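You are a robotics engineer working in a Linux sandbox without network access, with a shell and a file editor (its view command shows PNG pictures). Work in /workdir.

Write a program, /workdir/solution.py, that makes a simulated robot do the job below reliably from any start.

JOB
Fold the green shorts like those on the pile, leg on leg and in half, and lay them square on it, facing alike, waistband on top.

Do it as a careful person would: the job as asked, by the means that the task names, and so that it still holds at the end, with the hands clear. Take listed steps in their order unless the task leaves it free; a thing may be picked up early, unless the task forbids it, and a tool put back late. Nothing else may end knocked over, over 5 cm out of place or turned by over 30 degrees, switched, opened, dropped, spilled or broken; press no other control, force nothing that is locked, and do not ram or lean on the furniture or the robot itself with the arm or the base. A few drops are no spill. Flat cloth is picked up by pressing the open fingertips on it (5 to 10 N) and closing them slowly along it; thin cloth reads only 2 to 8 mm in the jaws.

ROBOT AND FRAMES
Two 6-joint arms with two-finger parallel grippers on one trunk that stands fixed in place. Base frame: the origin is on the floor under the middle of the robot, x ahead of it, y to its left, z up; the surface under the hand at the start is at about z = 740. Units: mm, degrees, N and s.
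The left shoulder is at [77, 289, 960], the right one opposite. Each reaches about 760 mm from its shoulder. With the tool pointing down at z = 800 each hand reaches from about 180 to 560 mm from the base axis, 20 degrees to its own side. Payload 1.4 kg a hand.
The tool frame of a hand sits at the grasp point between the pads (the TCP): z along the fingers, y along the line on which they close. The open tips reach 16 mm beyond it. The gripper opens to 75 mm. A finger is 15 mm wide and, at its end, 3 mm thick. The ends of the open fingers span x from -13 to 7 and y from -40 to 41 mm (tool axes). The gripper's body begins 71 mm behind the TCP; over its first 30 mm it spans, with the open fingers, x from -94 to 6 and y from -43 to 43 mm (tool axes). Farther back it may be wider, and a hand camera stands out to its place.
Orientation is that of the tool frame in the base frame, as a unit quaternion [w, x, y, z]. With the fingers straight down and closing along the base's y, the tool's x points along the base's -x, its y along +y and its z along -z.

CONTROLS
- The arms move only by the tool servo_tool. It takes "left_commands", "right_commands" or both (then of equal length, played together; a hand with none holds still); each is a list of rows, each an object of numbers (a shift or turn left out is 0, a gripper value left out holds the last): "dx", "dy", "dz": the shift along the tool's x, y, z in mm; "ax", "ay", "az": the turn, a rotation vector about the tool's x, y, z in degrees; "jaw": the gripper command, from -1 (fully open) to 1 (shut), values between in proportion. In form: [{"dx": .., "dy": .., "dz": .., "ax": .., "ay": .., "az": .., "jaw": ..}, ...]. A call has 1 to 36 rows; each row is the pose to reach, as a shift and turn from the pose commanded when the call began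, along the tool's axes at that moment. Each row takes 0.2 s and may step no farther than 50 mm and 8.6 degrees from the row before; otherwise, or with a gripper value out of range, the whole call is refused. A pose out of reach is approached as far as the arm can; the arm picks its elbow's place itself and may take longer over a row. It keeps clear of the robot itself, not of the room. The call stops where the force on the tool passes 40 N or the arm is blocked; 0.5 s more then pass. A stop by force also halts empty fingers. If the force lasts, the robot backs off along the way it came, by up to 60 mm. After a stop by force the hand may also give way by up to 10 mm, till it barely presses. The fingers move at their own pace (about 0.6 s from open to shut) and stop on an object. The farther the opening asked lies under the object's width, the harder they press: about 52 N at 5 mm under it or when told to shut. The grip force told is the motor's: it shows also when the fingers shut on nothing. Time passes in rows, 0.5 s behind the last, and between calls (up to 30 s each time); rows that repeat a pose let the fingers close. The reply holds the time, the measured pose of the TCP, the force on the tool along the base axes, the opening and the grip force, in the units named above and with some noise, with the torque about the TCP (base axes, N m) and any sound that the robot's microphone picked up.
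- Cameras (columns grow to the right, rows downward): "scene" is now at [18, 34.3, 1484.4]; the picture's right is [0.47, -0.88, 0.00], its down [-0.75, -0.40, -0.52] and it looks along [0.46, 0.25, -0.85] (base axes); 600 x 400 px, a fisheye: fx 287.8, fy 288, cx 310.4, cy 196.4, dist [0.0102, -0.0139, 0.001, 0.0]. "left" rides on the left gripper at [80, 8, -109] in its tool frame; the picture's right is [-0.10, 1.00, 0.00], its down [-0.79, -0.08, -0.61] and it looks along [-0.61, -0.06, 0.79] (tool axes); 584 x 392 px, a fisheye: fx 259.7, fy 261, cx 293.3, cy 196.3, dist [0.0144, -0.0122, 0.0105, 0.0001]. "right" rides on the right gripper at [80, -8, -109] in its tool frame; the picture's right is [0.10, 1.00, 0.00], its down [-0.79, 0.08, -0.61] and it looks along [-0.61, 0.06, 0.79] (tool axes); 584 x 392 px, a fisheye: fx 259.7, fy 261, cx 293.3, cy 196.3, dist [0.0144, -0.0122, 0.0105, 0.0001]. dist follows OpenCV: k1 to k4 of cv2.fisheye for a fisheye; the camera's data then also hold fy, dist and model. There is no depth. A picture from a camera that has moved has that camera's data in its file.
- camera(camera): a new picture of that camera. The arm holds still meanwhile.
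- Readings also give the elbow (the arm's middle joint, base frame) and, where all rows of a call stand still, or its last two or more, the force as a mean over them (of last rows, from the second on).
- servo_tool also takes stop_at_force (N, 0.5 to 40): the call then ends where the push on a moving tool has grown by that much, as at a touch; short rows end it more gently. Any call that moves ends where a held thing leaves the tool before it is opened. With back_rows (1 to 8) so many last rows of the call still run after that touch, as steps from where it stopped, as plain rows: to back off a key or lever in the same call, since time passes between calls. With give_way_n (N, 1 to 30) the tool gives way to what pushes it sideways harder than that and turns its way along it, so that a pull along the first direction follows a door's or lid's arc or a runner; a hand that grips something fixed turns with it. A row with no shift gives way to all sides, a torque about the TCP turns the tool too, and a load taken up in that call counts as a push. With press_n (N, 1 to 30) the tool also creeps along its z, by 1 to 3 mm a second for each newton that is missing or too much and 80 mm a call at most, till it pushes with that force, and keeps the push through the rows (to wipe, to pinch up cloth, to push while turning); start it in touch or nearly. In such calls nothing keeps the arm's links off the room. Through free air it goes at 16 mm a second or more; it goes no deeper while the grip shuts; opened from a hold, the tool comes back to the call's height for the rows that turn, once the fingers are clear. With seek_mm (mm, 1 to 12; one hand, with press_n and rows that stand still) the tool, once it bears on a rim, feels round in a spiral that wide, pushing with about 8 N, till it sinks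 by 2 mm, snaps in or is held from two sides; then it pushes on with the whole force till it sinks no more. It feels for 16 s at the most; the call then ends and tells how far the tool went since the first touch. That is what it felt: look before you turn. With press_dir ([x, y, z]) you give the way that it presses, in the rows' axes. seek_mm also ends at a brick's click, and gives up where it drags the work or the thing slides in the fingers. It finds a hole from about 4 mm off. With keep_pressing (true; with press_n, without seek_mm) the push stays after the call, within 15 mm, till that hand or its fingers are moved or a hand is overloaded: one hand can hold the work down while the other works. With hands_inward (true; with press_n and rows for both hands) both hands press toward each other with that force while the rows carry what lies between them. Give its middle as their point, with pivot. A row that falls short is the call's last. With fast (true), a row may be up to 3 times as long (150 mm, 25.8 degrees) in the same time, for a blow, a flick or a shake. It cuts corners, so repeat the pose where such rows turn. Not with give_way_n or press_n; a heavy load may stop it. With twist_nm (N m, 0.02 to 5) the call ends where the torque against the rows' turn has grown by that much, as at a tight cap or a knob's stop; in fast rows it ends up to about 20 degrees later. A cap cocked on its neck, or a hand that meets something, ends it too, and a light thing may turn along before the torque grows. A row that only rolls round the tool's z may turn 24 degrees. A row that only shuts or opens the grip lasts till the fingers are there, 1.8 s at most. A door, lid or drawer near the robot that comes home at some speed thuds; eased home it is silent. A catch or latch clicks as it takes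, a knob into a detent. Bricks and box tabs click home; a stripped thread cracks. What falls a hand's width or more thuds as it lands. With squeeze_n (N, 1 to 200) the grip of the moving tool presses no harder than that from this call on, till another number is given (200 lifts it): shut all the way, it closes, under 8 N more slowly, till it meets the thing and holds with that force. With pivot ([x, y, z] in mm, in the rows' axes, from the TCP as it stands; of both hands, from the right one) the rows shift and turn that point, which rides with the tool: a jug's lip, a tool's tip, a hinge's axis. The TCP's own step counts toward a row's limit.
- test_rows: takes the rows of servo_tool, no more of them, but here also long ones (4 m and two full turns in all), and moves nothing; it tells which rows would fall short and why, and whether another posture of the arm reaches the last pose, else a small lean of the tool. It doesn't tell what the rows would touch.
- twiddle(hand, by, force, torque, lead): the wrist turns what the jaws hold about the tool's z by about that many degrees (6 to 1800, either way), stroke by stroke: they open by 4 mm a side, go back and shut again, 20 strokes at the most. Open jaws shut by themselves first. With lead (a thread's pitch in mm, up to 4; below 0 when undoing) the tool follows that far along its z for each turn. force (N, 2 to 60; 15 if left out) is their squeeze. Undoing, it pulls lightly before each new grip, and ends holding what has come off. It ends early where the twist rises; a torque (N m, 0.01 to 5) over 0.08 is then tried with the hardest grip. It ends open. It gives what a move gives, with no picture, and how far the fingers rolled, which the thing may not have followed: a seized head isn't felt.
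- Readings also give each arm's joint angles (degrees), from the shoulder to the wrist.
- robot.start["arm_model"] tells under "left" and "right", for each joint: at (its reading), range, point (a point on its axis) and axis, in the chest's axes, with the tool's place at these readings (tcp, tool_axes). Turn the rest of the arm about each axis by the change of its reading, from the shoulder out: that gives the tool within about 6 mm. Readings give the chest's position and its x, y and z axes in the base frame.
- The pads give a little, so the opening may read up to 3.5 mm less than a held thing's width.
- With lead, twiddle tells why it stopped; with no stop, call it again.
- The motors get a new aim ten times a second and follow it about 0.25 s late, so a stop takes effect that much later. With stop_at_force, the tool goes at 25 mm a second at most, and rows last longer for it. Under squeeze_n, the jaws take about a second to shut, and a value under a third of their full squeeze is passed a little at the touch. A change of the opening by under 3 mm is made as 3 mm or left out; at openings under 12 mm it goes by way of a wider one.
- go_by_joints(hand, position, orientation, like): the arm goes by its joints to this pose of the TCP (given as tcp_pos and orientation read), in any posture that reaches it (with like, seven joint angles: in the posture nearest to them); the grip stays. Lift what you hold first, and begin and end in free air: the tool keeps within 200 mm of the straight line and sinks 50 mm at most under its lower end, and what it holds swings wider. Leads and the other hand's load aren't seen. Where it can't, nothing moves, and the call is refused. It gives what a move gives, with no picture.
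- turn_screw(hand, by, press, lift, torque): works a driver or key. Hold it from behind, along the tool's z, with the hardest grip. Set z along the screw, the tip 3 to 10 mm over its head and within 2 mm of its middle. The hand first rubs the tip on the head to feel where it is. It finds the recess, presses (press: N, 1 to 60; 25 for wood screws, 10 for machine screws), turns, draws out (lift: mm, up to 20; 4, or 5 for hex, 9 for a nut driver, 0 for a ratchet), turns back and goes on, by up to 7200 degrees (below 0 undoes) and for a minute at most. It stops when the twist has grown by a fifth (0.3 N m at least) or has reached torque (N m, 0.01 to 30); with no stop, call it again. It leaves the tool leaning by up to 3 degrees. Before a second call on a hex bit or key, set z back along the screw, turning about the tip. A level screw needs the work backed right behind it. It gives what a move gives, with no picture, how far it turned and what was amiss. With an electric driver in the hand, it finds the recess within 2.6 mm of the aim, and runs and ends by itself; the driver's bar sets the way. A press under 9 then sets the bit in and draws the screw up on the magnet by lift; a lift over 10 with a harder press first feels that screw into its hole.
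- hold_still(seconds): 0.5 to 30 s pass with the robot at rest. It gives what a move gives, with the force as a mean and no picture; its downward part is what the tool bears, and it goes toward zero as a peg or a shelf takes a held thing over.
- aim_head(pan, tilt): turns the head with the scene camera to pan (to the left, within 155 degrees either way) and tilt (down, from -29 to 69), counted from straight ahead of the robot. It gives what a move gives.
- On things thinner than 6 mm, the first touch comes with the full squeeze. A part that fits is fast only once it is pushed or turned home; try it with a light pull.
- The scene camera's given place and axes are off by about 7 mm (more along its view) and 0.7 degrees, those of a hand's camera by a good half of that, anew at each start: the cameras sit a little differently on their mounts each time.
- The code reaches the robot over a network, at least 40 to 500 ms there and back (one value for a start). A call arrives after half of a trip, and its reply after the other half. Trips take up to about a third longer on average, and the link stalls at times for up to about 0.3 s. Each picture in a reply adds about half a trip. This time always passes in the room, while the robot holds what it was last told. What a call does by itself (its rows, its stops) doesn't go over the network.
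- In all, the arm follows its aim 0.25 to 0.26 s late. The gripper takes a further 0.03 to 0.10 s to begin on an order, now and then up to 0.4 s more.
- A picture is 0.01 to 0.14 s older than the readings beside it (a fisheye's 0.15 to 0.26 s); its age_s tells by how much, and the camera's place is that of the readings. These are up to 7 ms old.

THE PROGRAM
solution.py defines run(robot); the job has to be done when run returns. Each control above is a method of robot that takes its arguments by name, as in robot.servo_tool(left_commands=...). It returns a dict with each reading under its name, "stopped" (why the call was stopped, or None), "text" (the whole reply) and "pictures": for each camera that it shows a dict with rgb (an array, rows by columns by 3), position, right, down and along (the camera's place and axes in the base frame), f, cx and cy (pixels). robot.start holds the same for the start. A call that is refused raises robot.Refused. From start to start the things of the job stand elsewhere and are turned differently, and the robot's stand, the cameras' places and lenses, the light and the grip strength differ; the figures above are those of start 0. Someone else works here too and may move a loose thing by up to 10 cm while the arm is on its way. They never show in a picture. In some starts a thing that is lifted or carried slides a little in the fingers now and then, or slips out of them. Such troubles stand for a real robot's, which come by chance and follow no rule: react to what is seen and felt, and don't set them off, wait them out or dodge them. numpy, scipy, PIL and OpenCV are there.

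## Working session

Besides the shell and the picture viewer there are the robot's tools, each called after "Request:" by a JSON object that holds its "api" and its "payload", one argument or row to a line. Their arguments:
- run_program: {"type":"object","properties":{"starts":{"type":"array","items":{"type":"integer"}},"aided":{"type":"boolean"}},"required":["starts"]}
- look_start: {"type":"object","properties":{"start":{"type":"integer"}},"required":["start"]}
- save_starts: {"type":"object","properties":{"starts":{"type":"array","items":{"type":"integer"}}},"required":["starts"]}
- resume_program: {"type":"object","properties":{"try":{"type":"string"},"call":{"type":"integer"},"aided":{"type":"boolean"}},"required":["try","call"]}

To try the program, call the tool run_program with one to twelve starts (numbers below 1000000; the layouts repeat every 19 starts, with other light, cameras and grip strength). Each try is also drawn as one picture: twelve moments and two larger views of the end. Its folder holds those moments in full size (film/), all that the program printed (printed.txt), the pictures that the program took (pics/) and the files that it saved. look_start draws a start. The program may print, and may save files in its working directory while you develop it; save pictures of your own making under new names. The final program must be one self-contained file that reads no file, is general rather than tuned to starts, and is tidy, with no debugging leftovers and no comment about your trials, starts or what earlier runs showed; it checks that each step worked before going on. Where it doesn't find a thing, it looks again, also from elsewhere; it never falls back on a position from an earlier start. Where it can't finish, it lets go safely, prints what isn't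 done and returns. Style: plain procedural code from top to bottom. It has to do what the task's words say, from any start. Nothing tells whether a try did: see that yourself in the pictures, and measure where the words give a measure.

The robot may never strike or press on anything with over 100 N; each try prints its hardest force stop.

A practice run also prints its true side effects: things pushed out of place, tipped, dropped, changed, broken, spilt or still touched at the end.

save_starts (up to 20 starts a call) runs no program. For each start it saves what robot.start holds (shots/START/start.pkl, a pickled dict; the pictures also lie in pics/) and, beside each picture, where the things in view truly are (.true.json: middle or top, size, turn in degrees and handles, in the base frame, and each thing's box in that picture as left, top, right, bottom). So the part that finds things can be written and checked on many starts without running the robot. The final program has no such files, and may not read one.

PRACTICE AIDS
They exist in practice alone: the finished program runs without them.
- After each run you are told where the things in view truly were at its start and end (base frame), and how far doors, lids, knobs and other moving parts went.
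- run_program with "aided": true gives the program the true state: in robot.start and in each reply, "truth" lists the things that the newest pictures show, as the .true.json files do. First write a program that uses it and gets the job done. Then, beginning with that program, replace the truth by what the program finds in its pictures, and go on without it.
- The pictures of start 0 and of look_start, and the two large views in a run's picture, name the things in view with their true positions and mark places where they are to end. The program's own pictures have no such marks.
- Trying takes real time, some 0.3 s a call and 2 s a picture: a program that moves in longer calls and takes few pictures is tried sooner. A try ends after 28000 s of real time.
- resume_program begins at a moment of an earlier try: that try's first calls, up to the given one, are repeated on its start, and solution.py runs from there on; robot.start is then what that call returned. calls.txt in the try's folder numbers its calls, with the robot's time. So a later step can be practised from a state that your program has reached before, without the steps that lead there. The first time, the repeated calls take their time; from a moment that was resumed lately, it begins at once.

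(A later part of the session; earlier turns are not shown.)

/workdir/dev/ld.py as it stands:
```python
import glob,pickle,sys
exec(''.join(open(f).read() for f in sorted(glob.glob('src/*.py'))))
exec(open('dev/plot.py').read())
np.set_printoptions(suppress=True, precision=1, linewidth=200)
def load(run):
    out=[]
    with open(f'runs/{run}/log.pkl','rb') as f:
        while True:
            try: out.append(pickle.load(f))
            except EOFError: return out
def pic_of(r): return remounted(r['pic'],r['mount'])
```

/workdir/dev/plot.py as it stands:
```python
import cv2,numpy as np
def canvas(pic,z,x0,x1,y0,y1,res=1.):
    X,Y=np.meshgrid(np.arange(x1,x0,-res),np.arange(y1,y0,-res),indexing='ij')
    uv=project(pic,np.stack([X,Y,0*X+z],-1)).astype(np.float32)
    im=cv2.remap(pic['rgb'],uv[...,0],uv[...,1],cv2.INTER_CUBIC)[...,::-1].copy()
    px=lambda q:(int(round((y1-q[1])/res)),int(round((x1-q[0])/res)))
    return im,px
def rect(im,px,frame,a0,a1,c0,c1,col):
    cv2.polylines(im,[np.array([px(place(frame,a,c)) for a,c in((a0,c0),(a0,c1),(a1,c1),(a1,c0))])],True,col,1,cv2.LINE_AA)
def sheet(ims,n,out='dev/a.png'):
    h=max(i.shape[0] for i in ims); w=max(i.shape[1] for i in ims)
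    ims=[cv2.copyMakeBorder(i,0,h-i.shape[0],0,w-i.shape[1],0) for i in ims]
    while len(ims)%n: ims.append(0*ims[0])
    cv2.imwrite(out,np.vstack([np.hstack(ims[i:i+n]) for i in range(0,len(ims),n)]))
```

```bash
cd /workdir; cat src/b_see.py; cat dev/build.py; ls dev; cat dev/x15.py dev/x13.py
```

```text
# ---------------------------------------------------------------- pictures

def project(pic, points):
    d = np.asarray(points, float) - pic["position"]
    x, y = d @ pic["right"], d @ pic["down"]
    r = np.hypot(x, y) + 1e-9
    t = np.arctan2(r, d @ pic["along"])
    t = t * np.polyval([*pic["dist"][::-1], 1], t ** 2)
    return np.stack([pic["cx"] + pic["f"] * t * x / r, pic["cy"] + pic["fy"] * t * y / r], -1)


def rays(pic, pixels):
    a, b = (pixels[..., 0] - pic["cx"]) / pic["f"], (pixels[..., 1] - pic["cy"]) / pic["fy"]
    t = bent = np.hypot(a, b) + 1e-9
    for _ in range(6):
        t = bent / np.polyval([*pic["dist"][::-1], 1], t ** 2)
    local = np.stack([a * np.sin(t) / bent, b * np.sin(t) / bent, np.cos(t)], -1)
    return local @ np.array([pic["right"], pic["down"], pic["along"]])


def on_plane(pic, pixels, z):
    d = rays(pic, pixels)
    return pic["position"] + d * ((z - pic["position"][2]) / np.minimum(d[..., 2], -1e-3))[..., None]


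def remounted(pic, error):
    """The picture with its camera shifted by error[:3] and turned by error[3:], in the camera's axes."""
    axes = np.array([pic["right"], pic["down"], pic["along"]]).T
    right, down, along = (axes @ Rotation.from_rotvec(error[3:], degrees=True).as_matrix()).T
    return dict(pic, position=pic["position"] + axes @ error[:3], right=right, down=down, along=along)


def sample(image, pixels):
    return map_coordinates(np.asarray(image, np.float32), [pixels[..., 1], pixels[..., 0]], order=1, mode="nearest")


def steepest(image, lines):
    """On each line of pixels: where the image rises most, and by how much."""
    rise = gaussian_filter1d(sample(image, lines), 3, axis=1, order=1, mode="nearest")
    return lines[np.arange(len(lines)), rise.argmax(1)], 10 * rise.max(1)


def tints(pic):
    """Greenness, warmth and lightness of each pixel, against the picture's own white."""
    rgb = cv2.GaussianBlur(pic["rgb"].astype(np.float32), (0, 0), 0.8) + 4
    pale = np.where(rgb.max(2) < 250, rgb.min(2), 0)
    r, g, b = np.log(rgb / np.median(rgb[pale >= np.percentile(pale, 92)], axis=0)).transpose(2, 0, 1)
    return (g - r) + 0.63 * (g - b), (g - b) - 0.63 * (g - r), np.exp((r + g + b) / 3)


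def blobs(mask, share):
    """The connected parts of a mask that have at least this share of the largest one's area."""
    mask = cv2.morphologyEx(mask.astype(np.uint8), cv2.MORPH_OPEN, np.ones((3, 3), np.uint8))
    _, labels, stats, _ = cv2.connectedComponentsWithStats(mask)
    areas = np.append(0, stats[1:, cv2.CC_STAT_AREA])
    return (areas >= max(share * areas.max(), 60))[labels]


def green_mask(pic):
    green, _, light = tints(pic)
    mask = (green > 0.16) & (light > 0.2)
    if mask.any():
        mask &= light > 0.5 * np.median(light[mask])
    return blobs(mask, 0.1)


def rim(mask, image, least):
    """The pixels, to a fraction, where the masked thing ends with a rise of the image."""
    contours = cv2.findContours(mask.astype(np.uint8), cv2.RETR_LIST, cv2.CHAIN_APPROX_NONE)[0]
    if not contours:
        return np.zeros((0, 2))
    at = np.vstack(contours)[:, 0]
    outward = -np.stack(np.gradient(cv2.GaussianBlur(mask.astype(np.float32), (0, 0), 1.5))[::-1], -1)[at[:, 1], at[:, 0]]
    outward /= np.linalg.norm(outward, axis=1, keepdims=True) + 1e-9
    pixels, rise = steepest(image, at[:, None] + outward[:, None] * np.arange(-2.5, 4, 0.25)[:, None])
    return pixels[rise > least * np.percentile(rise, 75)]


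def green_rim(pic):
    rgb = pic["rgb"].astype(np.float32)
    return rim(green_mask(pic), rgb[..., 0] + rgb[..., 2], 0.25)


def head_error(pic):
    """How the head camera sits on its mount, from the edges of the robot's base plate."""
    front, back, side, top = PLATE.values()
    edges = [((front, y), (1, 0)) for y in np.linspace(-390, 390, 40)]
    for s in (-1, 1):
        edges += [((back, s * y), (-1, 0)) for y in np.linspace(250, 390, 10)]
        edges += [((x, s * side), (0, s)) for x in (*np.linspace(-60, 10, 8), 122, 128, 134, 140)]
    points, normals = np.array([(*p, top) for p, _ in edges]), np.array([(*n, 0) for _, n in edges])
    error = np.zeros(6)
    for span in (24, 6):
        lines = project(remounted(pic, error), points[:, None] + normals[:, None] * np.arange(-span, span, 0.4)[:, None])
        pixels, _ = steepest(pic["rgb"].mean(2), lines)
        error = least_squares(lambda e: np.append(((on_plane(remounted(pic, e), pixels, top) - points) * normals).sum(1) / 1.5,
                                                  e / [4, 4, 8, 0.45, 0.45, 0.45]), error, loss="soft_l1").x
    return error


def outer_line(values):
    """Where the outermost dense row of these coordinates lies, and how many of them it holds."""
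    grid = np.percentile(values, 98) + np.arange(-16, 3, 0.5)
    weight = np.exp(-0.5 * ((values - grid[:, None]) / 2.5) ** 2).sum(1)
    return grid[weight.argmax()], weight.max()


def corner_of(points, guess, span):
    """The frame at the square corner of an outline whose edges face about this heading and to the left of it."""
    fits = [(outer_line(points @ unit(h)), outer_line(points @ unit(h + 90)), h) for h in guess + np.arange(-span, span, 0.5)]
    (far, _), (left, _), heading = max(fits, key=lambda f: f[0][1] + f[1][1])
    return far * unit(heading) + left * unit(heading + 90), heading


def pile_mask(pic):
    """The pile's top piece: warm-coloured, and lying on the table to the right."""
    green, warm, light = tints(pic)
    x, y, _ = on_plane(pic, np.stack(np.meshgrid(*map(np.arange, green.shape[::-1])), -1), TABLE + 2 * PIECE).transpose(2, 0, 1)
    near = (x > 130) & (x < 720) & (y < -150) & (y > -1000)
    ground = np.median(warm[near & (abs(green) < 0.1) & (warm < 0.2) & (light > 0.5)])
    mask = blobs((warm > ground + 0.13) & (abs(green) < 0.13) & (light > 0.35), 0)
    count, labels = cv2.connectedComponents(mask.astype(np.uint8))
    return blobs((np.bincount(labels[near], minlength=count) > 0.95 * np.bincount(labels.ravel()))[labels] & mask, 0.1)


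def pile_outline(pic):
    rgb = pic["rgb"].astype(np.float32)
    return on_plane(pic, rim(pile_mask(pic), rgb[..., 2] - rgb[..., 0], 0.25), TABLE + PIECE + 2)


def draped_outline(pic, pile):
    """The outline of the folded shorts, which lie on the table, on the pile or across its edge."""
    pixels = rim(green_mask(pic), -tints(pic)[0], 0.2)
    points = on_plane(pic, pixels, TABLE + 10)
    for share in np.linspace(0, 1, 17):
        higher = on_plane(pic, pixels, TABLE + 10 + 2 * PIECE * share)
        along, across = own(pile["frame"], higher)
        beside = np.hypot((abs(along) - pile["length"] / 2).clip(0), (abs(across) - pile["width"] / 2).clip(0))
        points[beside <= 60 * (1 - share)] = higher[beside <= 60 * (1 - share)]
    return points


def box_of(points, guess, span):
    """The frame at the middle of a folded garment's outline, with its length and width."""
    def straightness(heading):
        return sum(outer_line(points @ unit(heading + side))[1] for side in (0, 90, 180))
    heading = max(guess + np.arange(-span, span, 0.5), key=straightness)
    far, left, near = (outer_line(points @ unit(heading + side))[0] for side in (0, 90, 180))
    right = np.percentile(points @ unit(heading - 90), 99)
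    return ((far - near) / 2 * unit(heading) + (left - right) / 2 * unit(heading + 90), heading), far + near, left + right


def leg_gap(points, frame, along):
    """The middle and width of the gap between the legs at this level; no width where none is seen."""
    a, c = own(frame, points)
    c = np.sort(c[(abs(a - along) < 15) & (abs(c) < 70)])
    if len(c) < 6:
        return 0., 0.
    split = (c[1] + c[-2]) / 2
    left, right = np.median(c[c >= split]), np.median(c[c <= split])
    return (left + right) / 2, left - right


def open_shorts(pic):
    """Shorts that lie open: their frame at the middle of the waist, length, width, and the gap between the legs."""
    points = on_plane(pic, green_rim(pic), TABLE + 6)
    if len(points) < 150:
        return None
    heading = 0.
    for _ in range(2):
        left, right = (points[np.argmax(points @ unit(heading + side))] for side in (40, -40))
        heading = heading_of(left - right) - 90
    frame = (left + right) / 2, heading
    along, across = own(frame, points)
    length = -np.percentile(along[abs(across) < 130], 5)
    middle, gap = leg_gap(points, frame, HEM_GRIP - length)
    if not (350 < length < 650 and 280 < np.linalg.norm(left - right) < 520 and abs(heading) < 35):
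        return None
    return {"frame": frame, "length": length, "width": np.ptp(across), "gap": gap,
            "hem": place(frame, HEM_GRIP - length, middle), "waist": place(frame, -WAIST_GRIP, 0)}


def slit_near(pic, frame):
    """From a frame's origin to the point between the legs where the hems are pinched: along, across, and the gap there."""
    points = on_plane(pic, green_rim(pic), frame[0][2])
    along, across = own(frame, points)
    hems = along[(abs(abs(across) - 70) < 28) & (abs(along + HEM_GRIP) < 45)]
    if len(hems) < 10:
        return None
    return np.median(hems) + HEM_GRIP, *leg_gap(points, frame, -8)


def seam_offset(pic, frame, stretch, span):
    """How far to the left of a frame's origin a thin dark seam runs, over this stretch along it, or None."""
    along, across = np.meshgrid(np.arange(*stretch), np.arange(-span, span, 0.5), indexing="ij")
    grey = np.log(cv2.GaussianBlur(pic["rgb"].mean(2), (0, 0), 0.7) + 4)
    best = (0., None)
    for slant in np.arange(-0.3, 0.31, 0.02):
        points = frame[0] + along[..., None] * unit(frame[1]) + (across + slant * along)[..., None] * unit(frame[1] + 90)
        profile = sample(grey, project(pic, points)).mean(0)
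        depth = np.minimum(profile[:-14], profile[14:]) - profile[7:-7]
        best = max(best, (depth.max(), across[0, 7 + depth.argmax()]), key=lambda b: b[0])
    return best[1] if best[0] > 0.02 else None


def centre_seam(pic, frame):
    """How far to the left of a frame's origin the centre seam meets the waistband, or None."""
    band = seam_offset(pic, (frame[0], frame[1] - 90), (-60, 60), 60)
    return None if band is None else seam_offset(pic, (frame[0] + band * unit(frame[1]), frame[1]), (-24, -5), 35)


def hand_error(pic, pose):
    """How a hand's camera sits on its mount, from where it sees the tips of the open fingers."""
    tip, turn = pose
    light = tints(pic)[2]
    seen, expected = [], []
    for side in (-39.7, 39.7):
        x, y = np.meshgrid(np.arange(28, -25, -0.5), side + np.arange(-15, 15, 0.25), indexing="ij")
        pixels = project(pic, tip + np.stack([x, y, 0 * x], -1) @ turn.T)
        shade = sample(light, pixels)
        dark = shade < (np.percentile(shade, 3) + np.percentile(shade[:15], 20)) / 2
        row = min(np.argmax(dark.sum(1) >= 8) + 2, len(dark) - 1)
        if row < 5 or not 6 <= dark[row].sum() <= 40:
            return None
        seen.append(pixels[row][dark[row]].mean(0))
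        expected.append(tip + turn @ [4.3, side, 0])
    fit = least_squares(lambda e: np.append((project(remounted(pic, e), expected) - seen) / 0.8, e / [3, 3, 5, 0.3, 0.3, 0.3]), np.zeros(6))
    return fit.x if fit.cost < 12 else None


def tip_error(pic, tip, outline):
    """How far the fingertips truly lie from their reading: fits the hand's view of the cloth to the head's outline of it."""
    sights = rays(pic, green_rim(pic))
    sights = sights[sights[:, 2] < -0.4][::3]
    if len(sights) < 40:
        return None
    joined = np.linalg.norm(np.diff(outline, axis=0), axis=1) < 10
    edge = cKDTree(np.linspace(outline[:-1][joined], outline[1:][joined], 6, endpoint=False).reshape(-1, 3))

    def distances(error):
        turn = Rotation.from_rotvec(error[3:], degrees=True).as_matrix()
        eye, d = tip + error[:3] + turn @ (pic["position"] - tip), sights @ turn.T
        return edge.query(eye + d * ((outline[0, 2] - eye[2]) / d[:, 2])[:, None])[0] * sights[:, 2] ** 2

    error = np.zeros(6)
    for scale in (10, 4, 1.5):
        error = least_squares(lambda e: np.append(np.sqrt(np.log1p((distances(e) / scale) ** 2)) * 0.5, e / [10, 10, 5, 3, 3, 3]),
                              error, x_scale=[3, 3, 3, 1, 1, 1], max_nfev=25).x
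    return error if np.median(distances(error)) < 2.5 else None
# build.py [final | RUN CALL EXP] : builds solution.py
import sys,glob,pickle,re
src=''.join(open(f).read() for f in sorted(glob.glob('src/*.py')))
if sys.argv[1:2]!=['final']:
    stages=[n for n in ('get_ready','crimp_seam','take_hems','fold_leg_on_leg','lay_leg_on_leg','flatten_crease','flatten_bundle','fold_in_half','lay_on_pile','check_result','nudge') if f'def {n}(' in src]
    traced=[n for n in ('head_error','hand_error','open_shorts','slit_near','centre_seam','seam_offset','leg_on_leg_in','pile_in','tip_error','bundle_in','tow_plan','pile_shift','misfit_on') if f'def {n}(' in src]
    src+=f'\nSTAGES={stages}\nTRACED={traced}\nRESUME=None\n'
    if len(sys.argv)==2:
        src+=open(f'dev/{sys.argv[1]}.py').read()
    if len(sys.argv)>3:
        m=pickle.load(open(f'runs/{sys.argv[1]}/marks.pkl','rb'))[int(sys.argv[2])]
        print('resume before',m[0])
        src+=f'RESUME=({sys.argv[2]},{m[1]!r})\n'+open(f'dev/{sys.argv[3]}.py').read()
    src+=open('dev/tail.py').read()
open('solution.py','w').write(src)
compile(src,'solution.py','exec')
a.png
b.png
build.py
c.png
cal.pkl
cal.py
col.py
dry.py
e1.py
e10.py
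e11.py
e12.py
e13.py
e14.py
e15.py
e16.py
e17.py
e18.py
e19.py
e2.py
e20.py
e21.py
e22.py
e23.py
e24.py
e3.py
e4.py
e5.py
e6.py
e7.py
e8.py
e9.py
f1.py
f2.py
f3.py
fa.py
fin.py
g.py
hp.py
hv.py
hw.py
hz.py
k1.py
kin.py
last.py
ld.py
lib0.py
lib1.py
m_right.png
m_scene.png
mk.py
mk12.sh
montage.py
ov.py
p1.py
p2.py
p3.py
p4.py
pair.py
plot.py
pre.py
raw.py
sc.py
show.py
sk.py
slack.py
stg.py
t.py
t2.py
t3.py
tail.py
tf.py
top.py
tr.py
tw.py
tw2.py
v1.py
v2.py
x1.py
x10.py
x12.in
x12.py
x13.py
x14.py
x15.py
x2.py
x3.py
x4.py
x5.py
x6.py
x7.py
x8.py
x9.py
y1.py
y2.py
def resumed(*a):
    global check_grips
    def check_grips(*a): snap("scene", "right")
    waist, heading = np.array(WAIST), HEADING
    crimp_seam(waist - 135 * unit(heading), heading)
    take_waist(waist, heading)
    lay_leg_on_leg()
    state["stage"]="flatten_crease"
    folded = find(leg_on_leg_in, "the shorts, folded leg on leg")
    state["stage"]="fold_in_half"
    pose = reach("left", place(folded["frame"],-250,-28,TABLE+4), folded["frame"][1] - 90, 18, free=(12, 50, 0))
    swing({"left": raised(pose, 90)})
    look("left")
WAIST,HEADING=[632.,146.6,740.],2.0
def resumed(*a):
    global check_grips
    def check_grips(*a): snap("scene", "right")
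    lay_leg_on_leg()
    state["stage"]="flatten_crease"
    folded = find(leg_on_leg_in, "the shorts, folded leg on leg")
    state["stage"]="fold_in_half"
    pose = reach("left", place(folded["frame"],-250,-28,TABLE+4), folded["frame"][1] - 90, 18, free=(12, 50, 0))
    swing({"left": raised(pose, 90)})
    look("left")
```

```bash
cd /workdir; ls runs | tail -60 | tr '\n' ' '; cat dev/tail.py dev/y1.py dev/y2.py dev/fin.py dev/f2.py dev/g.py; ls runs/060_start1 runs/060_start1/film
```

```text
037_start8 038_start8 039_start8 040_start8 041_start8 042_start0 042_start1 042_start13 042_start2 042_start5 042_start8 043_start1 043_start13 043_start2 043_start8 044_start1 045_start1 046_start1 047_start1 048_start1 049_start1 050_start1 051_start1 052_start1 052_start13 052_start2 052_start8 053_start8 054_start8 055_start2 056_start13 057_start13 058_start2 059_start13 060_start1 061_start13 062_start13 063_start13 064_start2 065_start2 066_start2 067_start2 068_start13 069_start13 069_start3 069_start4 069_start6 069_start7 069_start8 070_start2 071_start13 072_start13 072_start2 073_start2 074_start2 075_start13 076_start2 077_start13 077_start2 078_start13 
# ---- development logging
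import pickle as _pk, time as _tm
np.set_printoptions(suppress=True, precision=1, linewidth=200)
_LOG = []
_print = print
def print(*a):
    with open("log.txt", "a") as f: _print(*a, file=f)
    if str(a[0]).startswith(("Not done", "Done", "!")): _print(*a)
_MARKS = {}
_CALLS = [0]

class _Spy:
    def __init__(self, robot):
        self._r = robot; self.start = robot.start; self.Refused = robot.Refused; self.truth = {}
    def __getattr__(self, name):
        def call(**k):
            t = _tm.time()
            if _CALLS[0] not in _MARKS:
                _MARKS[_CALLS[0]] = (state.get("stage"), _pk.dumps(([], {k: v for k, v in state.items() if k not in ("robot", "reading")})))
                _pk.dump(_MARKS, open("marks.pkl", "wb"))
            try:
                r = getattr(self._r, name)(**k)
            except self._r.Refused as e:
                print("   REFUSED", name, e); raise
            _CALLS[0] += 1
            if name == "camera":
                cam = k["camera"]
                _LOG.append(dict(n=_CALLS[0], stage=state.get("stage"), cam=cam, pic=r["pictures"][cam], truth=r.get("truth"), mount=state["mount"][cam].copy(),
                                 reading={a: b for a, b in state["reading"].items() if a not in ("pictures", "text", "truth", "arm_model")}))
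                msg = ""
                for x in r.get("truth") or []:
                    d = {a: np.array(b).round().astype(int).tolist() for a, b in x.items() if a in ("own_corners", "neck", "top_z", "centre", "yaw")}
                    if self.truth.get(x["name"]) != d: msg += f"\n        TRUTH {x['name']} {d}"
                    self.truth[x["name"]] = d
                print(f"{_CALLS[0]:4d} look#{len(_LOG)-1} {cam}{msg}")
                with open("log.pkl", "ab") as f: _pk.dump(_LOG[-1], f)
            elif name != "aim_head":
                hs = [h for h in HANDS if h + "_commands" in k or k.get("hand") == h]
                old, state["reading"] = state["reading"], r
                out = []
                for h in hs:
                    p, R = read(h)
                    e = Rotation.from_matrix(R @ DOWN).as_euler("ZYX", degrees=True) * [1, -1, 1]
                    out.append(f"{h[0].upper()} {p.round().astype(int)} {e.round().astype(int)} F={np.round(r[h+'_force']).astype(int)} M={R[:,0] @ r[h+'_moment']:.2f} w={r[h+'_width']} g={r[h+'_grip_force']:.0f}")
                state["reading"] = old
                odd = [l for l in r["text"].split("\n") if l and not l.startswith(("left_", "right_", "clock", "chest", "head", "left joints allow", "right joints allow"))]
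                print(f"{_CALLS[0]:4d} {name[:5]} t={r['clock']} [{_tm.time()-t:.0f}s]", " | ".join(out), r["stopped"] or "", ("TEXT " + " ".join(odd)[:300]) if odd else "")
            return r
        return call

def _short(v):
    if isinstance(v, dict): return {k: _short(x) for k, x in v.items() if k not in ("outline", "rgb")}
    if isinstance(v, (tuple, list)): return [_short(x) for x in v]
    if isinstance(v, np.ndarray) and v.size > 9: return "."
    if isinstance(v, (np.ndarray, float, np.floating)): return np.round(v, 1).tolist()
    return v

def _trace(name, stage=False):
    f = globals()[name]
    def g(*a, **k):
        if stage:
            state["stage"] = name
            _MARKS[_CALLS[0]] = (name, _pk.dumps(([x for x in a if not callable(x)], {k: v for k, v in state.items() if k not in ("robot", "reading")})))
            _pk.dump(_MARKS, open("marks.pkl", "wb"))
            print("=====", name, "after call", _CALLS[0])
        r = f(*a, **k)
        if name == "tow_plan": print("      plan from", _short(a), "dist", round(r[1]), "end", _short(r[0][-1]))
        elif not stage: print("     ", name, _short(r))
        return r
    globals()[name] = g

for _n in STAGES: _trace(_n, True)
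for _n in TRACED: _trace(_n)
_run = run

def run(robot):
    spy = _Spy(robot)
    if RESUME is None:
        return _run(spy)
    _CALLS[0] = RESUME[0]
    args, saved = _pk.loads(RESUME[1])
    state.update(saved, robot=spy, reading=robot.start)
    if "left_tcp_pos" not in robot.start:
        state["reading"] = spy.hold_still(seconds=0.5)
    try:
        resumed(*args)
    except (Failed, robot.Refused) as trouble:
        print("Not done:", trouble)


def snap(*cams):
    for c in cams: look(c)
def fold_in_half(folded, *a):
    pose = reach("left", place(folded["frame"],-250,-28,TABLE+4), folded["frame"][1] - 90, 18, free=(12, 50, 0))
    swing({"left": raised(pose, 90)})
    look("left")
    raise Failed("end of experiment")
_take_waist = take_waist
def take_waist(*a):
    snap("right")
    _take_waist(*a)
_shut = shut
def shut(poses):
    _shut(poses)
    if [*poses] == ["right"]: snap("right")
def flatten_crease():
    state["stage"]="flatten_crease"
    folded = find(leg_on_leg_in, "the shorts, folded leg on leg")
    state["stage"]="fold_in_half"
    pose = reach("left", place(folded["frame"],-250,-28,TABLE+4), folded["frame"][1] - 90, 18, free=(12, 50, 0))
    swing({"left": raised(pose, 90)})
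    look("left")
    raise Failed("end of experiment")
_take_waist = take_waist
def take_waist(*a):
    snap("right")
    _take_waist(*a)
_shut = shut
def shut(poses):
    _shut(poses)
    if [*poses] == ["right"] and state["stage"]=="take_hems": snap("right")
# fin.py RUNPREFIX ncols : last head picture round the pile, with the pile's true outline
exec(open('dev/ld.py').read())
ims=[]; n=int(sys.argv[2])
for pre in sys.argv[1].split(','):
  for d in sorted(glob.glob(f'runs/{pre}*')):
    L=[r for r in load(d[5:]) if r['cam']=='scene']
    r=L[-1]; T={t['name']:t for q in L for t in q['truth'] or []}
    tops=[t for k,t in T.items() if k.startswith('folded')]
    if tops:
        b=max(tops,key=lambda t:t['centre'][2]); fr=(np.array(b['centre'],float),b['yaw']+90)
    else:
        fr=pile_in(pic_of(L[1]))['frame']
    c=fr[0]
    im,px=canvas(pic_of(r),782,c[0]-220,c[0]+220,c[1]-230,c[1]+230,460/(1900//n))
    im=np.clip(im*(215/np.percentile(im,90)),0,255).astype(np.uint8)
    rect(im,px,fr,-139,139,-158.5,158.5,(255,0,255))
    if 'green shorts' in T:
        t=T['green shorts']
        for q,col in zip([*t['own_corners'],t['neck'],*t['corners'][:2]],[(255,0,0),(0,0,255),(0,0,255),(255,0,0),(0,255,255),(255,255,255),(255,255,255)]): cv2.circle(im,px(q),3,col,1,cv2.LINE_AA)
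        Q=np.array(own(fr,np.array([*t['own_corners'],t['neck'],*t['corners']],float))).T
        f=lambda q:' '.join(f'({a:.0f},{c:.0f})' for a,c in q)
        a,c=own(fr,on_plane(pic_of(r),rim(green_mask(pic_of(r)),-tints(pic_of(r))[0],0.2),780))
        print(d[5:],'mid',f([own(fr,np.array(t['centre'],float))]),'hems',f(Q[:2]),'waist',f(Q[2:5]),'fold',f(Q[5:7]),f'L {np.ptp(Q[:,0]):.0f} W {np.ptp(Q[:,1]):.0f} seen a {a.min():.0f}..{a.max():.0f} c {c.min():.0f}..{c.max():.0f} top',t['top_z'])
    cv2.putText(im,d[5:],(4,14),0,0.5,(0,0,255),1); ims.append(im)
sheet(ims,n)
# f2.py PREFIXES : the hang, and fold 1 as laid
exec(open('dev/ld.py').read())
ims=[]
for pre in sys.argv[1].split(','):
  for d in sorted(glob.glob(f'runs/{pre}*')):
    L=load(d[5:]); br=lambda im:np.clip((im-15.)*1.7,0,255).astype(np.uint8)
    r=[r for r in L if r['stage']=='lay_leg_on_leg' and r['cam']=='scene'][0]
    a=br(cv2.resize(r['pic']['rgb'][90:290,240:390,::-1],(375,500),interpolation=cv2.INTER_CUBIC))
    r=[r for r in L if r['stage']=='flatten_crease'][0]
    g,px=canvas(pic_of(r),748,170,720,-40,380,550/500); g=br(g)
    cv2.putText(g,d[5:],(4,14),0,0.5,(0,0,255),1)
    r=[r for r in L if r['stage']=='fold_in_half' and r['cam']=='left'][0]
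    im=br(cv2.resize(r['pic']['rgb'][:300,:,::-1],(973,500),interpolation=cv2.INTER_CUBIC))
    n=min(len(g),500); ims.append(np.hstack([a[:n],g[:n],im[:n]]))
sheet(ims,1)
# g.py RUN ncols idx.. : whole pictures, brightened
exec(open('dev/ld.py').read())
L=load(sys.argv[1]); n=int(sys.argv[2]); ims=[]
for i in [int(a) for a in sys.argv[3:]] or range(len(L)):
    im=L[i]['pic']['rgb'][:,:,::-1]
    if L[i]['cam']=='scene': im=im[40:280,110:470]
    else: im=im[:300,67:517]
    im=cv2.resize(im,(1900//n,1900//n*2//3),interpolation=cv2.INTER_CUBIC); im=np.clip((im-15.)*1.6,0,255).astype(np.uint8)
    cv2.putText(im,f"#{i} c{L[i]['n']} {L[i]['cam']}",(4,14),0,0.5,(0,0,255),1); ims.append(im)
sheet(ims,n)
runs/060_start1:
calls.txt
film
film.png
log.pkl
log.txt
marks.pkl
pics
printed.txt
solution.py

runs/060_start1/film:
00_0s.png
01_14s.png
02_30s.png
03_35s.png
04_47s.png
05_61s.png
06_68s.png
07_72s.png
08_80s.png
09_87s.png
10_97s.png
11_101s.png
```

Request:
{"api": "look_start", "payload": {
  "start": 13
}}

```text
clock: 0.0
left_tcp_pos: [336.4, 210.1, 979.0]
left_orientation: [0.006, 0.001, 1.0, 0.0]
left_force: [-0.2, 0.1, 0.7]
left_moment: [0.05, 0.0, 0.0]
left_width: 75.0
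left_grip_force: 0.1
left_joint angles: [15.8, 12.6, 0.0, 90.7, 76.0, 90.2, 15.7]
left_elbow: [133.9, 279.0, 1218.1]
right_tcp_pos: [267.5, -48.6, 953.9]
right_orientation: [-0.001, -0.004, 1.0, 0.008]
right_force: [-0.4, 0.5, 0.5]
right_moment: [0.05, 0.01, 0.02]
right_width: 75.0
right_grip_force: 0.1
right_joint angles: [44.7, 18.0, 0.0, 89.6, 71.8, 89.3, 44.3]
right_elbow: [131.9, -229.0, 1211.1]
chest position: [-0.0, -0.1, 959.9]
chest axes: [[1.0, 0.0004, 0.0], [-0.0004, 1.0, 0.0], [0.0, 0.0, 1.0]]
head pan, tilt: [-13.8, 61.8]
pictures: runs/079_start13/pics/000_scene.png, runs/079_start13/pics/000_right.png, runs/079_start13/pics/000_left.png
```

View /workdir/runs/079_start13/pics/000_scene.png

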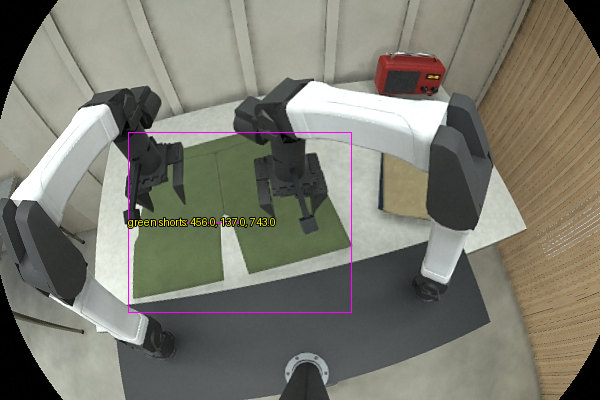

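```bash
cd /workdir; python3 dev/f2.py 060_start1,061_start13,074_start2
```

```text
Traceback (most recent call last):
  File "/workdir/dev/f2.py", line 9, in <module>
    r=[r for r in L if r['stage']=='flatten_crease'][0]
      ~~~~~~~~~~~~~~~~~~~~~~~~~~~~~~~~~~~~~~~~~~~~~~^^^
IndexError: list index out of range
```

View /workdir/dev/a.png

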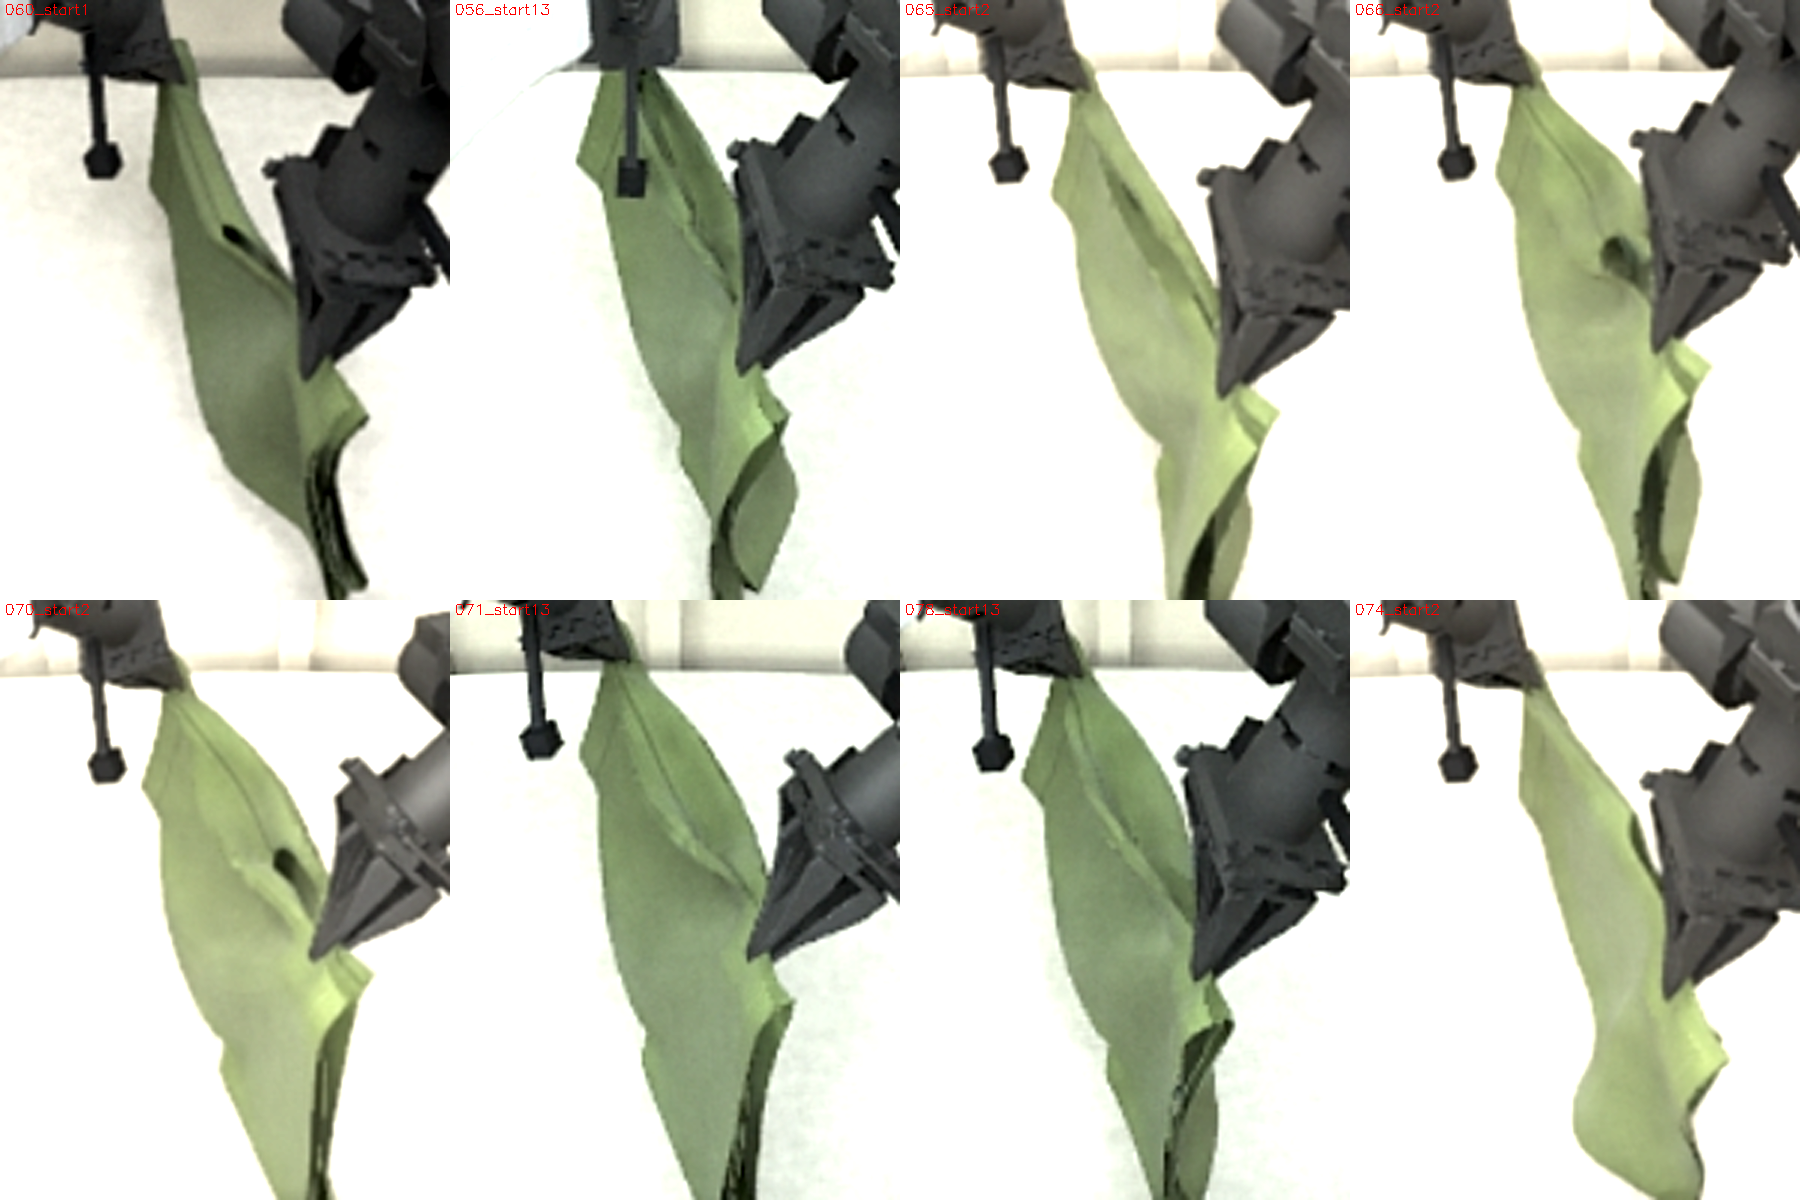

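```bash
cd /workdir; ls runs | head -60 | tr '\n' ' '; for i in 3 5 8 12 16 20; do echo "--- e$i"; head -c 1300 dev/e$i.py; done
```

```text
002_start1 003_start0 004_start0 005_start0 006_start17 007_start0 008_start1 008_start10 008_start11 008_start12 008_start13 008_start14 008_start2 008_start3 008_start5 008_start7 008_start8 008_start9 009_start0 010_start0 011_start0 012_start0 013_start0 014_start0 015_start0 016_start0 017_start0 018_start0 019_start0 020_start0 021_start0 022_start0 023_start0 024_start0 025_start0 026_start0 027_start0 028_start0 029_start0 030_start0 031_start0 032_start0 033_start0 034_start0 034_start1 034_start13 034_start8 035_start0 035_start1 035_start13 035_start8 036_start8 037_start8 038_start8 039_start8 040_start8 041_start8 042_start0 042_start1 042_start13 --- e3

def slide(K0, th0, K1, th1, spots, force=6):
    def at(f, F=0, dz=0):
        K, th = K0 + (K1 - K0) * f, th0 + (th1 - th0) * f
        out = {}
        for h, (a, l) in spots.items():
            tip = K + a * unit(th) + l * unit(th + 90)
            out[h] = raised(loaded(h, easy(h, tip + 2 * UP, th - 10), -F * UP), dz)
        return out
    move(**{h: [x] for h, x in at(0, 0, 35).items()}, step=45, jaw=0)
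    move(**{h: [x] for h, x in at(0, force).items()}, step=15)
    w = [at(f, force) for f in np.linspace(0, 1, 7)[1:]]
    move(**{h: [x[h] for x in w] for h in spots}, step=25)
    move(**{h: [at(1)[h], at(1, 0, 40)[h]] for h in spots}, step=25)

def pinch(spec, width=50, force=7):
    """spec: hand -> (tip, yaw, shift during closing)"""
    x = {h: easy(h, t + 2 * UP, yaw, yaw) for h, (t, yaw, s) in spec.items()}
    move(**{h: [raised(x[h], 30)] for h in x}, step=45, jaw=width)
    move(**{h: [loaded(h, x[h], -force * UP)] for h in x}, step=15)
    snap("press" + "".join(x), *x)
    x = {h: (x[h][0] + spec[h][2], x[h][1]) for h in x}
    move(**{h: [loaded(h, x[h], -force * UP)] for h in x}, rows_min=8, jaw=(width, 0))
    snap("pinch" + "".join(x), *x)

def run(robot):
    begin(robot)
    robot.aim_head(pan=0, tilt=58)
    K, th, c = true_pose()
    slide(K, th, np.a--- e5

def run(robot):
    begin(robot)
    robot.aim_head(pan=0, tilt=58)
    K, th, c = true_pose()
    slide(K, th, np.array([412, 50, TABLE]), 0, {"left": (-70, 220), "right": (-70, -220)})
    move(left=[at_tip((330, 400, 880), tool(20)), at_tip((180, 560, 900), tool(60))], right=[at_tip((330, -100, 860), tool(30)), at_tip((280, 100, 840), tool(90, 20, 90))], step=48)
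    snap("slid", "scene")
    K, th, c = true_pose()
    print(K, th)
    hem = c[0] + 32 * unit(th) + 25 * unit(th - 90)
    waist = c[3] + 35 * unit(th - 180) + 32 * unit(th - 90)
    x = pinch({"right": (hem, 90, 20 * unit(0))}, name="hem")["right"]
    move(right=[raised(x, 40), at_tip((290, 140, 850), tool(80, 35, 80))], left=[S["aim"]["left"], easy("left", (450, 420, 850), 10)], step=35)
    snap("half", "scene")
    move(left=[easy("left", waist + 60 * UP, 0, 0)], step=45)
    x = pinch({"left": (waist, 0, 20 * unit(-90))}, name="waist")
    snap("pinched", "scene")
--- e8

def feel(h):
    r = S["r"]; p, R = pose(r, h)
    print("   Mtool", (R.T @ np.array(r[h + "_moment"]) * 100).round(0), "F", r[h + "_force"], "ytilt %.1f" % np.degrees(np.arcsin(R[2, 1])), "z %.1f" % tip_of(h)[2])

def run(robot):
    begin(robot)
    K, th, c = true_pose()
    tip = own(K, th, -160, 0, 2)
    x = easy("right", tip, 0, 0)
    move(right=[raised(x, 30)], step=45, jaw=72)
    feel("right")
    snap("hover", "right")
    for t in (0, 2, 4, 6, 4, 2, 0, -2, -4, -6, -8, -6, -4):
        x = at_tip(tip, tool(0) @ rot([1, 0, 0], t))
        move(right=[loaded("right", x, -12 * UP)], step=15)
        feel("right")
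        if t in (6, -8): snap("t%d" % t, "right")
--- e12

def run(robot):
    begin(robot)
    robot.aim_head(pan=0, tilt=58)
    K0, th0, c = true_pose()
    K1, th1 = np.array([407, 85, TABLE]), 20
    fs = np.linspace(0, 1, 4)
    drag({h: [(own(K0 + (K1 - K0) * f, th0 + (th1 - th0) * f, -110 - 6 * f, s * (190 - 42 * f)), th0 + (th1 - th0) * f) for f in fs] for h, s in (("left", 1), ("right", -1))}, force=6)
    move(left=[best("left", (330, 450, 880), 20)], right=[best("right", (300, -330, 880), 0)], step=45)
    snap("closed", "scene")
    K, th, c = true_pose()
    print(K, th)
--- e16

def run(robot):
    begin(robot)
    both(((610, 15, 960), (245, -75, 1025), 12, -30, 15), ((610, 45, 920), (245, -45, 1005), 12, -35, 15), ((610, 140, 895), (243, 40, 975), 12, -35, 15), step=25)
    snap("k0", "scene")
    both(((610, 215, 835), (242, 140, 865), 10, -35, 15), ((608, 300, 765), (242, 235, 765), 9, -30, 15), step=25)
    snap("laid", "scene")
    move(left=[S["aim"]["left"]], right=[S["aim"]["right"]], jaw=36)
    both(((602, 335, 765), (238, 265, 765), 9, -25, 15), ((602, 335, 830), (242, 255, 830), 9, -10, 20), step=25)
    move(left=[best("left", (300, 450, 900), 30)], right=[best("right", (280, -400, 900), -20)], step=48)
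    snap("d", "scene")
--- e20

def run(robot):
    begin(robot)
    th = 5
    K = np.array([658, 303, 740.]) - 278 * unit(th)
    L = best("left", own(K, th, 45, -50, 3), th - 90)
    R0 = best("right", own(K, th, -135, -195, 3), 20, free=(40, 45, 20))
    R1 = best("right", own(K, th, -125, -250, 3), 20, free=(40, 45, 20))
    move(left=[raised(L, 60)], right=[best("right", (320, -150, 880), 10)], step=48, jaw=70)
    move(right=[raised(R0, 40)], step=48, jaw=0)
    move(left=[loaded("left", L, -9 * UP)], right=[loaded("right", R0, -5 * UP)], step=20)
    snap("a", "scene", "left")
    move(right=[loaded("right", R1, -5 * UP)], step=15)
    snap("b", "scene", "left")
    move(left=[L, raised(L, 60), best("left", (300, 450, 900), -30)], right=[R1, raised(R1, 60), best("right", (280, -400, 900), -20)], step=40)
    snap("d", "scene")
```

```bash
cd /workdir; cat runs/069_start13/log.txt | head -90 | cut -c1-220; cat dev/ld.py
```

```text
===== get_ready after call 0
   2 servo t=6.7 [5s] L [ 89 592 998] [75  1  0] F=[-1 -1  0] M=-0.03 w=75.0 g=0 | R [  89 -589  994] [-75  -1   0] F=[ 0  1 -1] M=0.03 w=75.0 g=0  
   3 look#0 scene
        TRUTH green shorts {'centre': [456, 137, 743], 'top_z': 759, 'own_corners': [[204, 443, 746], [233, -190, 746], [706, -50, 747], [688, 342, 751]], 'neck': [698, 148, 742]}
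        TRUTH folded beige shorts {'centre': [364, -491, 764], 'yaw': -112}
        TRUTH folded blue shorts {'centre': [370, -477, 748], 'yaw': -115}
      head_error [2.5, 4.1, 13.3, 0.3, 0.3, -0.3]
===== fold_leg_on_leg after call 3
   4 look#1 scene
      open_shorts {'frame': [[697.7, 148.9, 746.0], 2.0], 'length': 482.0, 'width': 629.9, 'gap': 58.1, 'hem': [268.1, 128.1, 740.0], 'waist': [642.7, 147.0, 740.0]}
===== take_hems after call 4
   5 servo t=13.0 [5s] R [274 127 815] [ 2 -7  0] F=[-3 -5  0] M=-0.03 w=75.0 g=0  
   6 look#2 right
      hand_error [2.3, 1.8, 1.3, -0.1, 0.0, 0.2]
   7 look#3 right
      slit_near [4.6, 0.8, 59.4]
   8 servo t=14.5 [1s] R [269 127 775] [ 2 -7  0] F=[-2 -2  2] M=0.01 w=75.0 g=0  
   9 servo t=16.0 [7s] R [269 123 744] [ 2 -7 -1] F=[-2 -4 10] M=-0.17 w=74.9 g=0  
  10 look#4 right
        TRUTH green shorts {'centre': [456, 137, 742], 'top_z': 758, 'own_corners': [[204, 443, 746], [233, -191, 746], [706, -50, 746], [688, 343, 750]], 'neck': [698, 148, 742]}
      slit_near [4.6, 8.6, 58.5]
  11 servo t=17.3 [10s] R [264 122 759] [ 2 -8 -2] F=[ 0  0 -1] M=-0.02 w=75.0 g=0  
  12 servo t=18.4 [1s] R [268 141 774] [ 2 -6  1] F=[-3 -2  1] M=0.02 w=75.0 g=0  
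  13 servo t=19.9 [9s] R [268 135 744] [ 2 -7 -1] F=[-2 -3  9] M=-0.09 w=75.0 g=0  
  14 look#5 right
        TRUTH green shorts {'centre': [456, 137, 742], 'top_z': 757, 'own_corners': [[204, 443, 745], [233, -191, 745], [706, -51, 745], [688, 343, 750]], 'neck': [698, 148, 742]}
      slit_near [5.1, -3.6, 58.3]
  15 servo t=22.8 [43s] R [267 138 744] [ 2 -7  0] F=[-2 -3  9] M=0.01 w=20.3 g=0  
  16 servo t=24.3 [13s] R [265 133 765] [ 2 -8 -1] F=[2 3 0] M=-0.02 w=20.3 g=0  
  17 servo t=25.4 [2s] R [264 131 762] [ 2 -8 -1] F=[ 2  3 -1] M=0.06 w=74.9 g=0  
  18 servo t=26.8 [8s] R [268 132 745] [ 2 -7  0] F=[-1 -2 10] M=0.07 w=74.9 g=0  
  19 look#6 right
        TRUTH green shorts {'centre': [450, 138, 742], 'top_z': 757, 'own_corners': [[188, 412, 744], [213, -156, 743], [696, -51, 745], [678, 343, 750]], 'neck': [696, 148, 742]}
      slit_near [3.3, 1.5, 2.2]
  20 servo t=30.1 [36s] R [268 133 744] [ 2 -7  0] F=[-1 -1  9] M=-0.03 w=18.6 g=2  
  21 servo t=31.5 [15s] R [269 133 745] [ 2 -7  0] F=[-2 -2  9] M=0.06 w=5.5 g=45  
  22 servo t=32.5 [9s] R [267 135 747] [ 2 -7  0] F=[2 0 2] M=0.02 w=5.3 g=45  
  23 look#7 right
        TRUTH green shorts {'centre': [444, 138, 743], 'top_z': 764, 'own_corners': [[176, 376, 750], [196, -119, 743], [686, -52, 745], [668, 341, 751]], 'neck': [693, 148, 742]}
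  24 servo t=34.7 [24s] R [257 134 774] [  1 -12  36] F=[ 3  2 -2] M=0.16 w=5.1 g=44  
  25 look#8 right
        TRUTH green shorts {'centre': [434, 135, 746], 'top_z': 793, 'own_corners': [[164, 365, 751], [189, -117, 743], [678, -51, 745], [654, 338, 752]], 'neck': [685, 148, 742]}
  26 servo t=39.9 [46s] L [629 152 807] [ 2 27 -1] F=[-6  1 -1] M=0.03 w=75.0 g=0  
  27 look#9 left
        TRUTH green shorts {'centre': [435, 135, 746], 'top_z': 793, 'own_corners': [[164, 365, 751], [189, -117, 743], [678, -51, 745], [654, 338, 752]], 'neck': [685, 148, 742]}
      hand_error [0.7, 1.1, 0.6, -0.0, 0.0, 0.1]
  28 look#10 left
      centre_seam -9.0
  29 servo t=41.5 [9s] L [631 141 777] [ 2 28 -1] F=[2 0 1] M=0.07 w=50.0 g=0  
  30 servo t=43.3 [15s] L [621 143 744] [ 1 25  1] F=[-3  1 12] M=0.11 w=50.0 g=0  
  31 servo t=46.3 [24s] L [623 140 744] [ 1 25  1] F=[-1 -1 14] M=-0.01 w=19.2 g=2  
  32 servo t=47.8 [13s] L [623 141 744] [ 1 25  1] F=[-4  2 13] M=-0.04 w=4.0 g=60  
  33 servo t=49.0 [11s] L [625 141 747] [ 1 26  1] F=[-3  1  6] M=-0.00 w=4.0 g=60  
===== lay_leg_on_leg after call 33
  34 servo t=52.2 [27s] L [615  24 975] [ 11  33 -34] F=[-4  0 -2] M=-0.04 w=4.0 g=60 | R [ 275  -57 1026] [11 -4 24] F=[-1  1 -2] M=-0.00 w=5.1 g=42  
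  35 servo t=57.3 [42s] L [620 301 767] [ 10  29 -30] F=[-1  0  1] M=-0.06 w=4.0 g=60 | R [266 237 771] [ 7 -5 24] F=[-3 -5  0] M=0.04 w=5.1 g=43  
  36 servo t=58.3 [10s] L [620 301 767] [ 10  29 -30] F=[-1  0  1] M=0.04 w=35.9 g=0 | R [267 240 772] [ 7 -5 25] F=[ 0 -1  1] M=-0.01 w=36.1 g=0  
  37 servo t=60.5 [10s] L [616 339 835] [  9  29 -10] F=[-2  0 -1] M=0.01 w=35.9 g=0 | R [260 259 836] [ 6  5 24] F=[ 0  1 -1] M=-0.02 w=36.1 g=0  
  38 servo t=67.5 [7s] L [ 91 596 997] [75  0  0] F=[0 2 1] M=0.04 w=74.9 g=0 | R [  90 -594  995] [-75   0   1] F=[ 0 -2  1] M=-0.05 w=75.0 g=0  
===== flatten_crease after call 38
  39 look#11 scene
        TRUTH green shorts {'centre': [457, 175, 747], 'top_z': 772, 'own_corners': [[237, 57, 741], [229, -3, 742], [700, 130, 750], [690, 159, 742]], 'neck': [674, 322, 754]}
      leg_on_leg_in {'frame': [[668.5, 331.7, 0.0], 8.0], 'length': 472.9, 'width': 277.7}
  40 servo t=71.8 [5s] L [534 240 820] [ 8  1 -1] F=[-1  0  0] M=-0.01 w=0.0 g=15  
  41 servo t=79.7 [121s] L [347 235 790] [ 8 -1  0] F=[ 3  0 -1] M=0.03 w=0.0 g=15  
  42 servo t=82.2 [35s] L [322 286 788] [ 8 -1  0] F=[ 0 -1 -2] M=-0.00 w=0.0 g=16  
  43 servo t=86.0 [8s] L [  90  590 1001] [75  0  0] F=[ 1 -4 -2] M=0.04 w=74.7 g=0  
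  44 look#12 scene
        TRUTH green shorts {'centre': [456, 177, 747], 'top_z': 767, 'own_corners': [[237, 57, 741], [230, -4, 742], [697, 136, 762], [690, 159, 743]], 'neck': [674, 324, 754]}
      leg_on_leg_in {'frame': [[667.0, 337.0, 0.0], 8.5], 'length': 473.6, 'width': 278.0}
  45 servo t=90.3 [8s] L [533 248 821] [ 8  1 -1] F=[-5  0  0] M=0.02 w=0.0 g=18  
  46 servo t=98.2 [116s] L [344 238 788] [ 8 -1  0] F=[ 2  0 -1] M=-0.00 w=0.0 g=17  
  47 servo t=100.6 [26s] L [320 289 791] [ 9 -1  0] F=[-1  0  0] M=0.01 w=0.0 g=18  
  48 servo t=104.5 [7s] L [  90  591 1000] [75  1  0] F=[ 0 -1  1] M=0.00 w=75.0 g=0  
  49 look#13 scene
        TRUTH green shorts {'centre': [455, 182, 747], 'top_z': 777, 'own_corners': [[238, 57, 741], [232, 5, 756], [690, 147, 777], [690, 160, 744]], 'neck': [674, 326, 753]}
      leg_on_leg_in {'frame': [[665.6, 341.7, 0.0], 8.5], 'length': 472.1, 'width': 272.1}
  50 servo t=108.6 [8s] L [530 255 820] [ 8  1 -1] F=[-3  0  0] M=0.01 w=0.0 g=12  
  51 servo t=116.4 [120s] L [346 245 789] [ 8 -1  0] F=[2 0 0] M=0.03 w=0.0 g=13  
  52 servo t=118.9 [31s] L [320 293 790] [ 9 -1  0] F=[ 0  0 -3] M=0.02 w=0.0 g=13  
  53 servo t=122.7 [6s] L [ 91 592 998] [75  1  0] F=[ 0 -1 -2] M=-0.02 w=74.7 g=0  
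  54 look#14 scene
        TRUTH green shorts {'centre': [452, 196, 747], 'top_z': 793, 'own_corners': [[239, 56, 741], [228, 45, 775], [672, 178, 793], [688, 166, 745]], 'neck': [673, 333, 753]}
      leg_on_leg_in {'frame': [[659.0, 355.2, 0.0], 10.5], 'length': 475.3, 'width': 259.3}
  55 servo t=127.2 [8s] L [642 343 819] [ 5 24  0] F=[-4 -1  0] M=0.05 w=16.1 g=0  
  56 servo t=135.2 [158s] L [540 325 781] [10 -1  0] F=[-3  1  0] M=-0.02 w=16.1 g=0  
  57 servo t=141.8 [89s] L [385 295 782] [10 -1  0] F=[ 1  0 -1] M=0.00 w=16.1 g=0  
  58 servo t=145.7 [7s] L [ 94 589 994] [75 -1  0] F=[ 0 -2 -1] M=-0.03 w=75.0 g=0  
  59 look#15 scene
        TRUTH green shorts {'centre': [453, 196, 747], 'top_z': 793, 'own_corners': [[238, 57, 741], [227, 47, 775], [673, 178, 793], [688, 167, 745]], 'neck': [671, 334, 752]}
import glob,pickle,sys
exec(''.join(open(f).read() for f in sorted(glob.glob('src/*.py'))))
exec(open('dev/plot.py').read())
np.set_printoptions(suppress=True, precision=1, linewidth=200)
def load(run):
    out=[]
    with open(f'runs/{run}/log.pkl','rb') as f:
        while True:
            try: out.append(pickle.load(f))
            except EOFError: return out
def pic_of(r): return remounted(r['pic'],r['mount'])
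```

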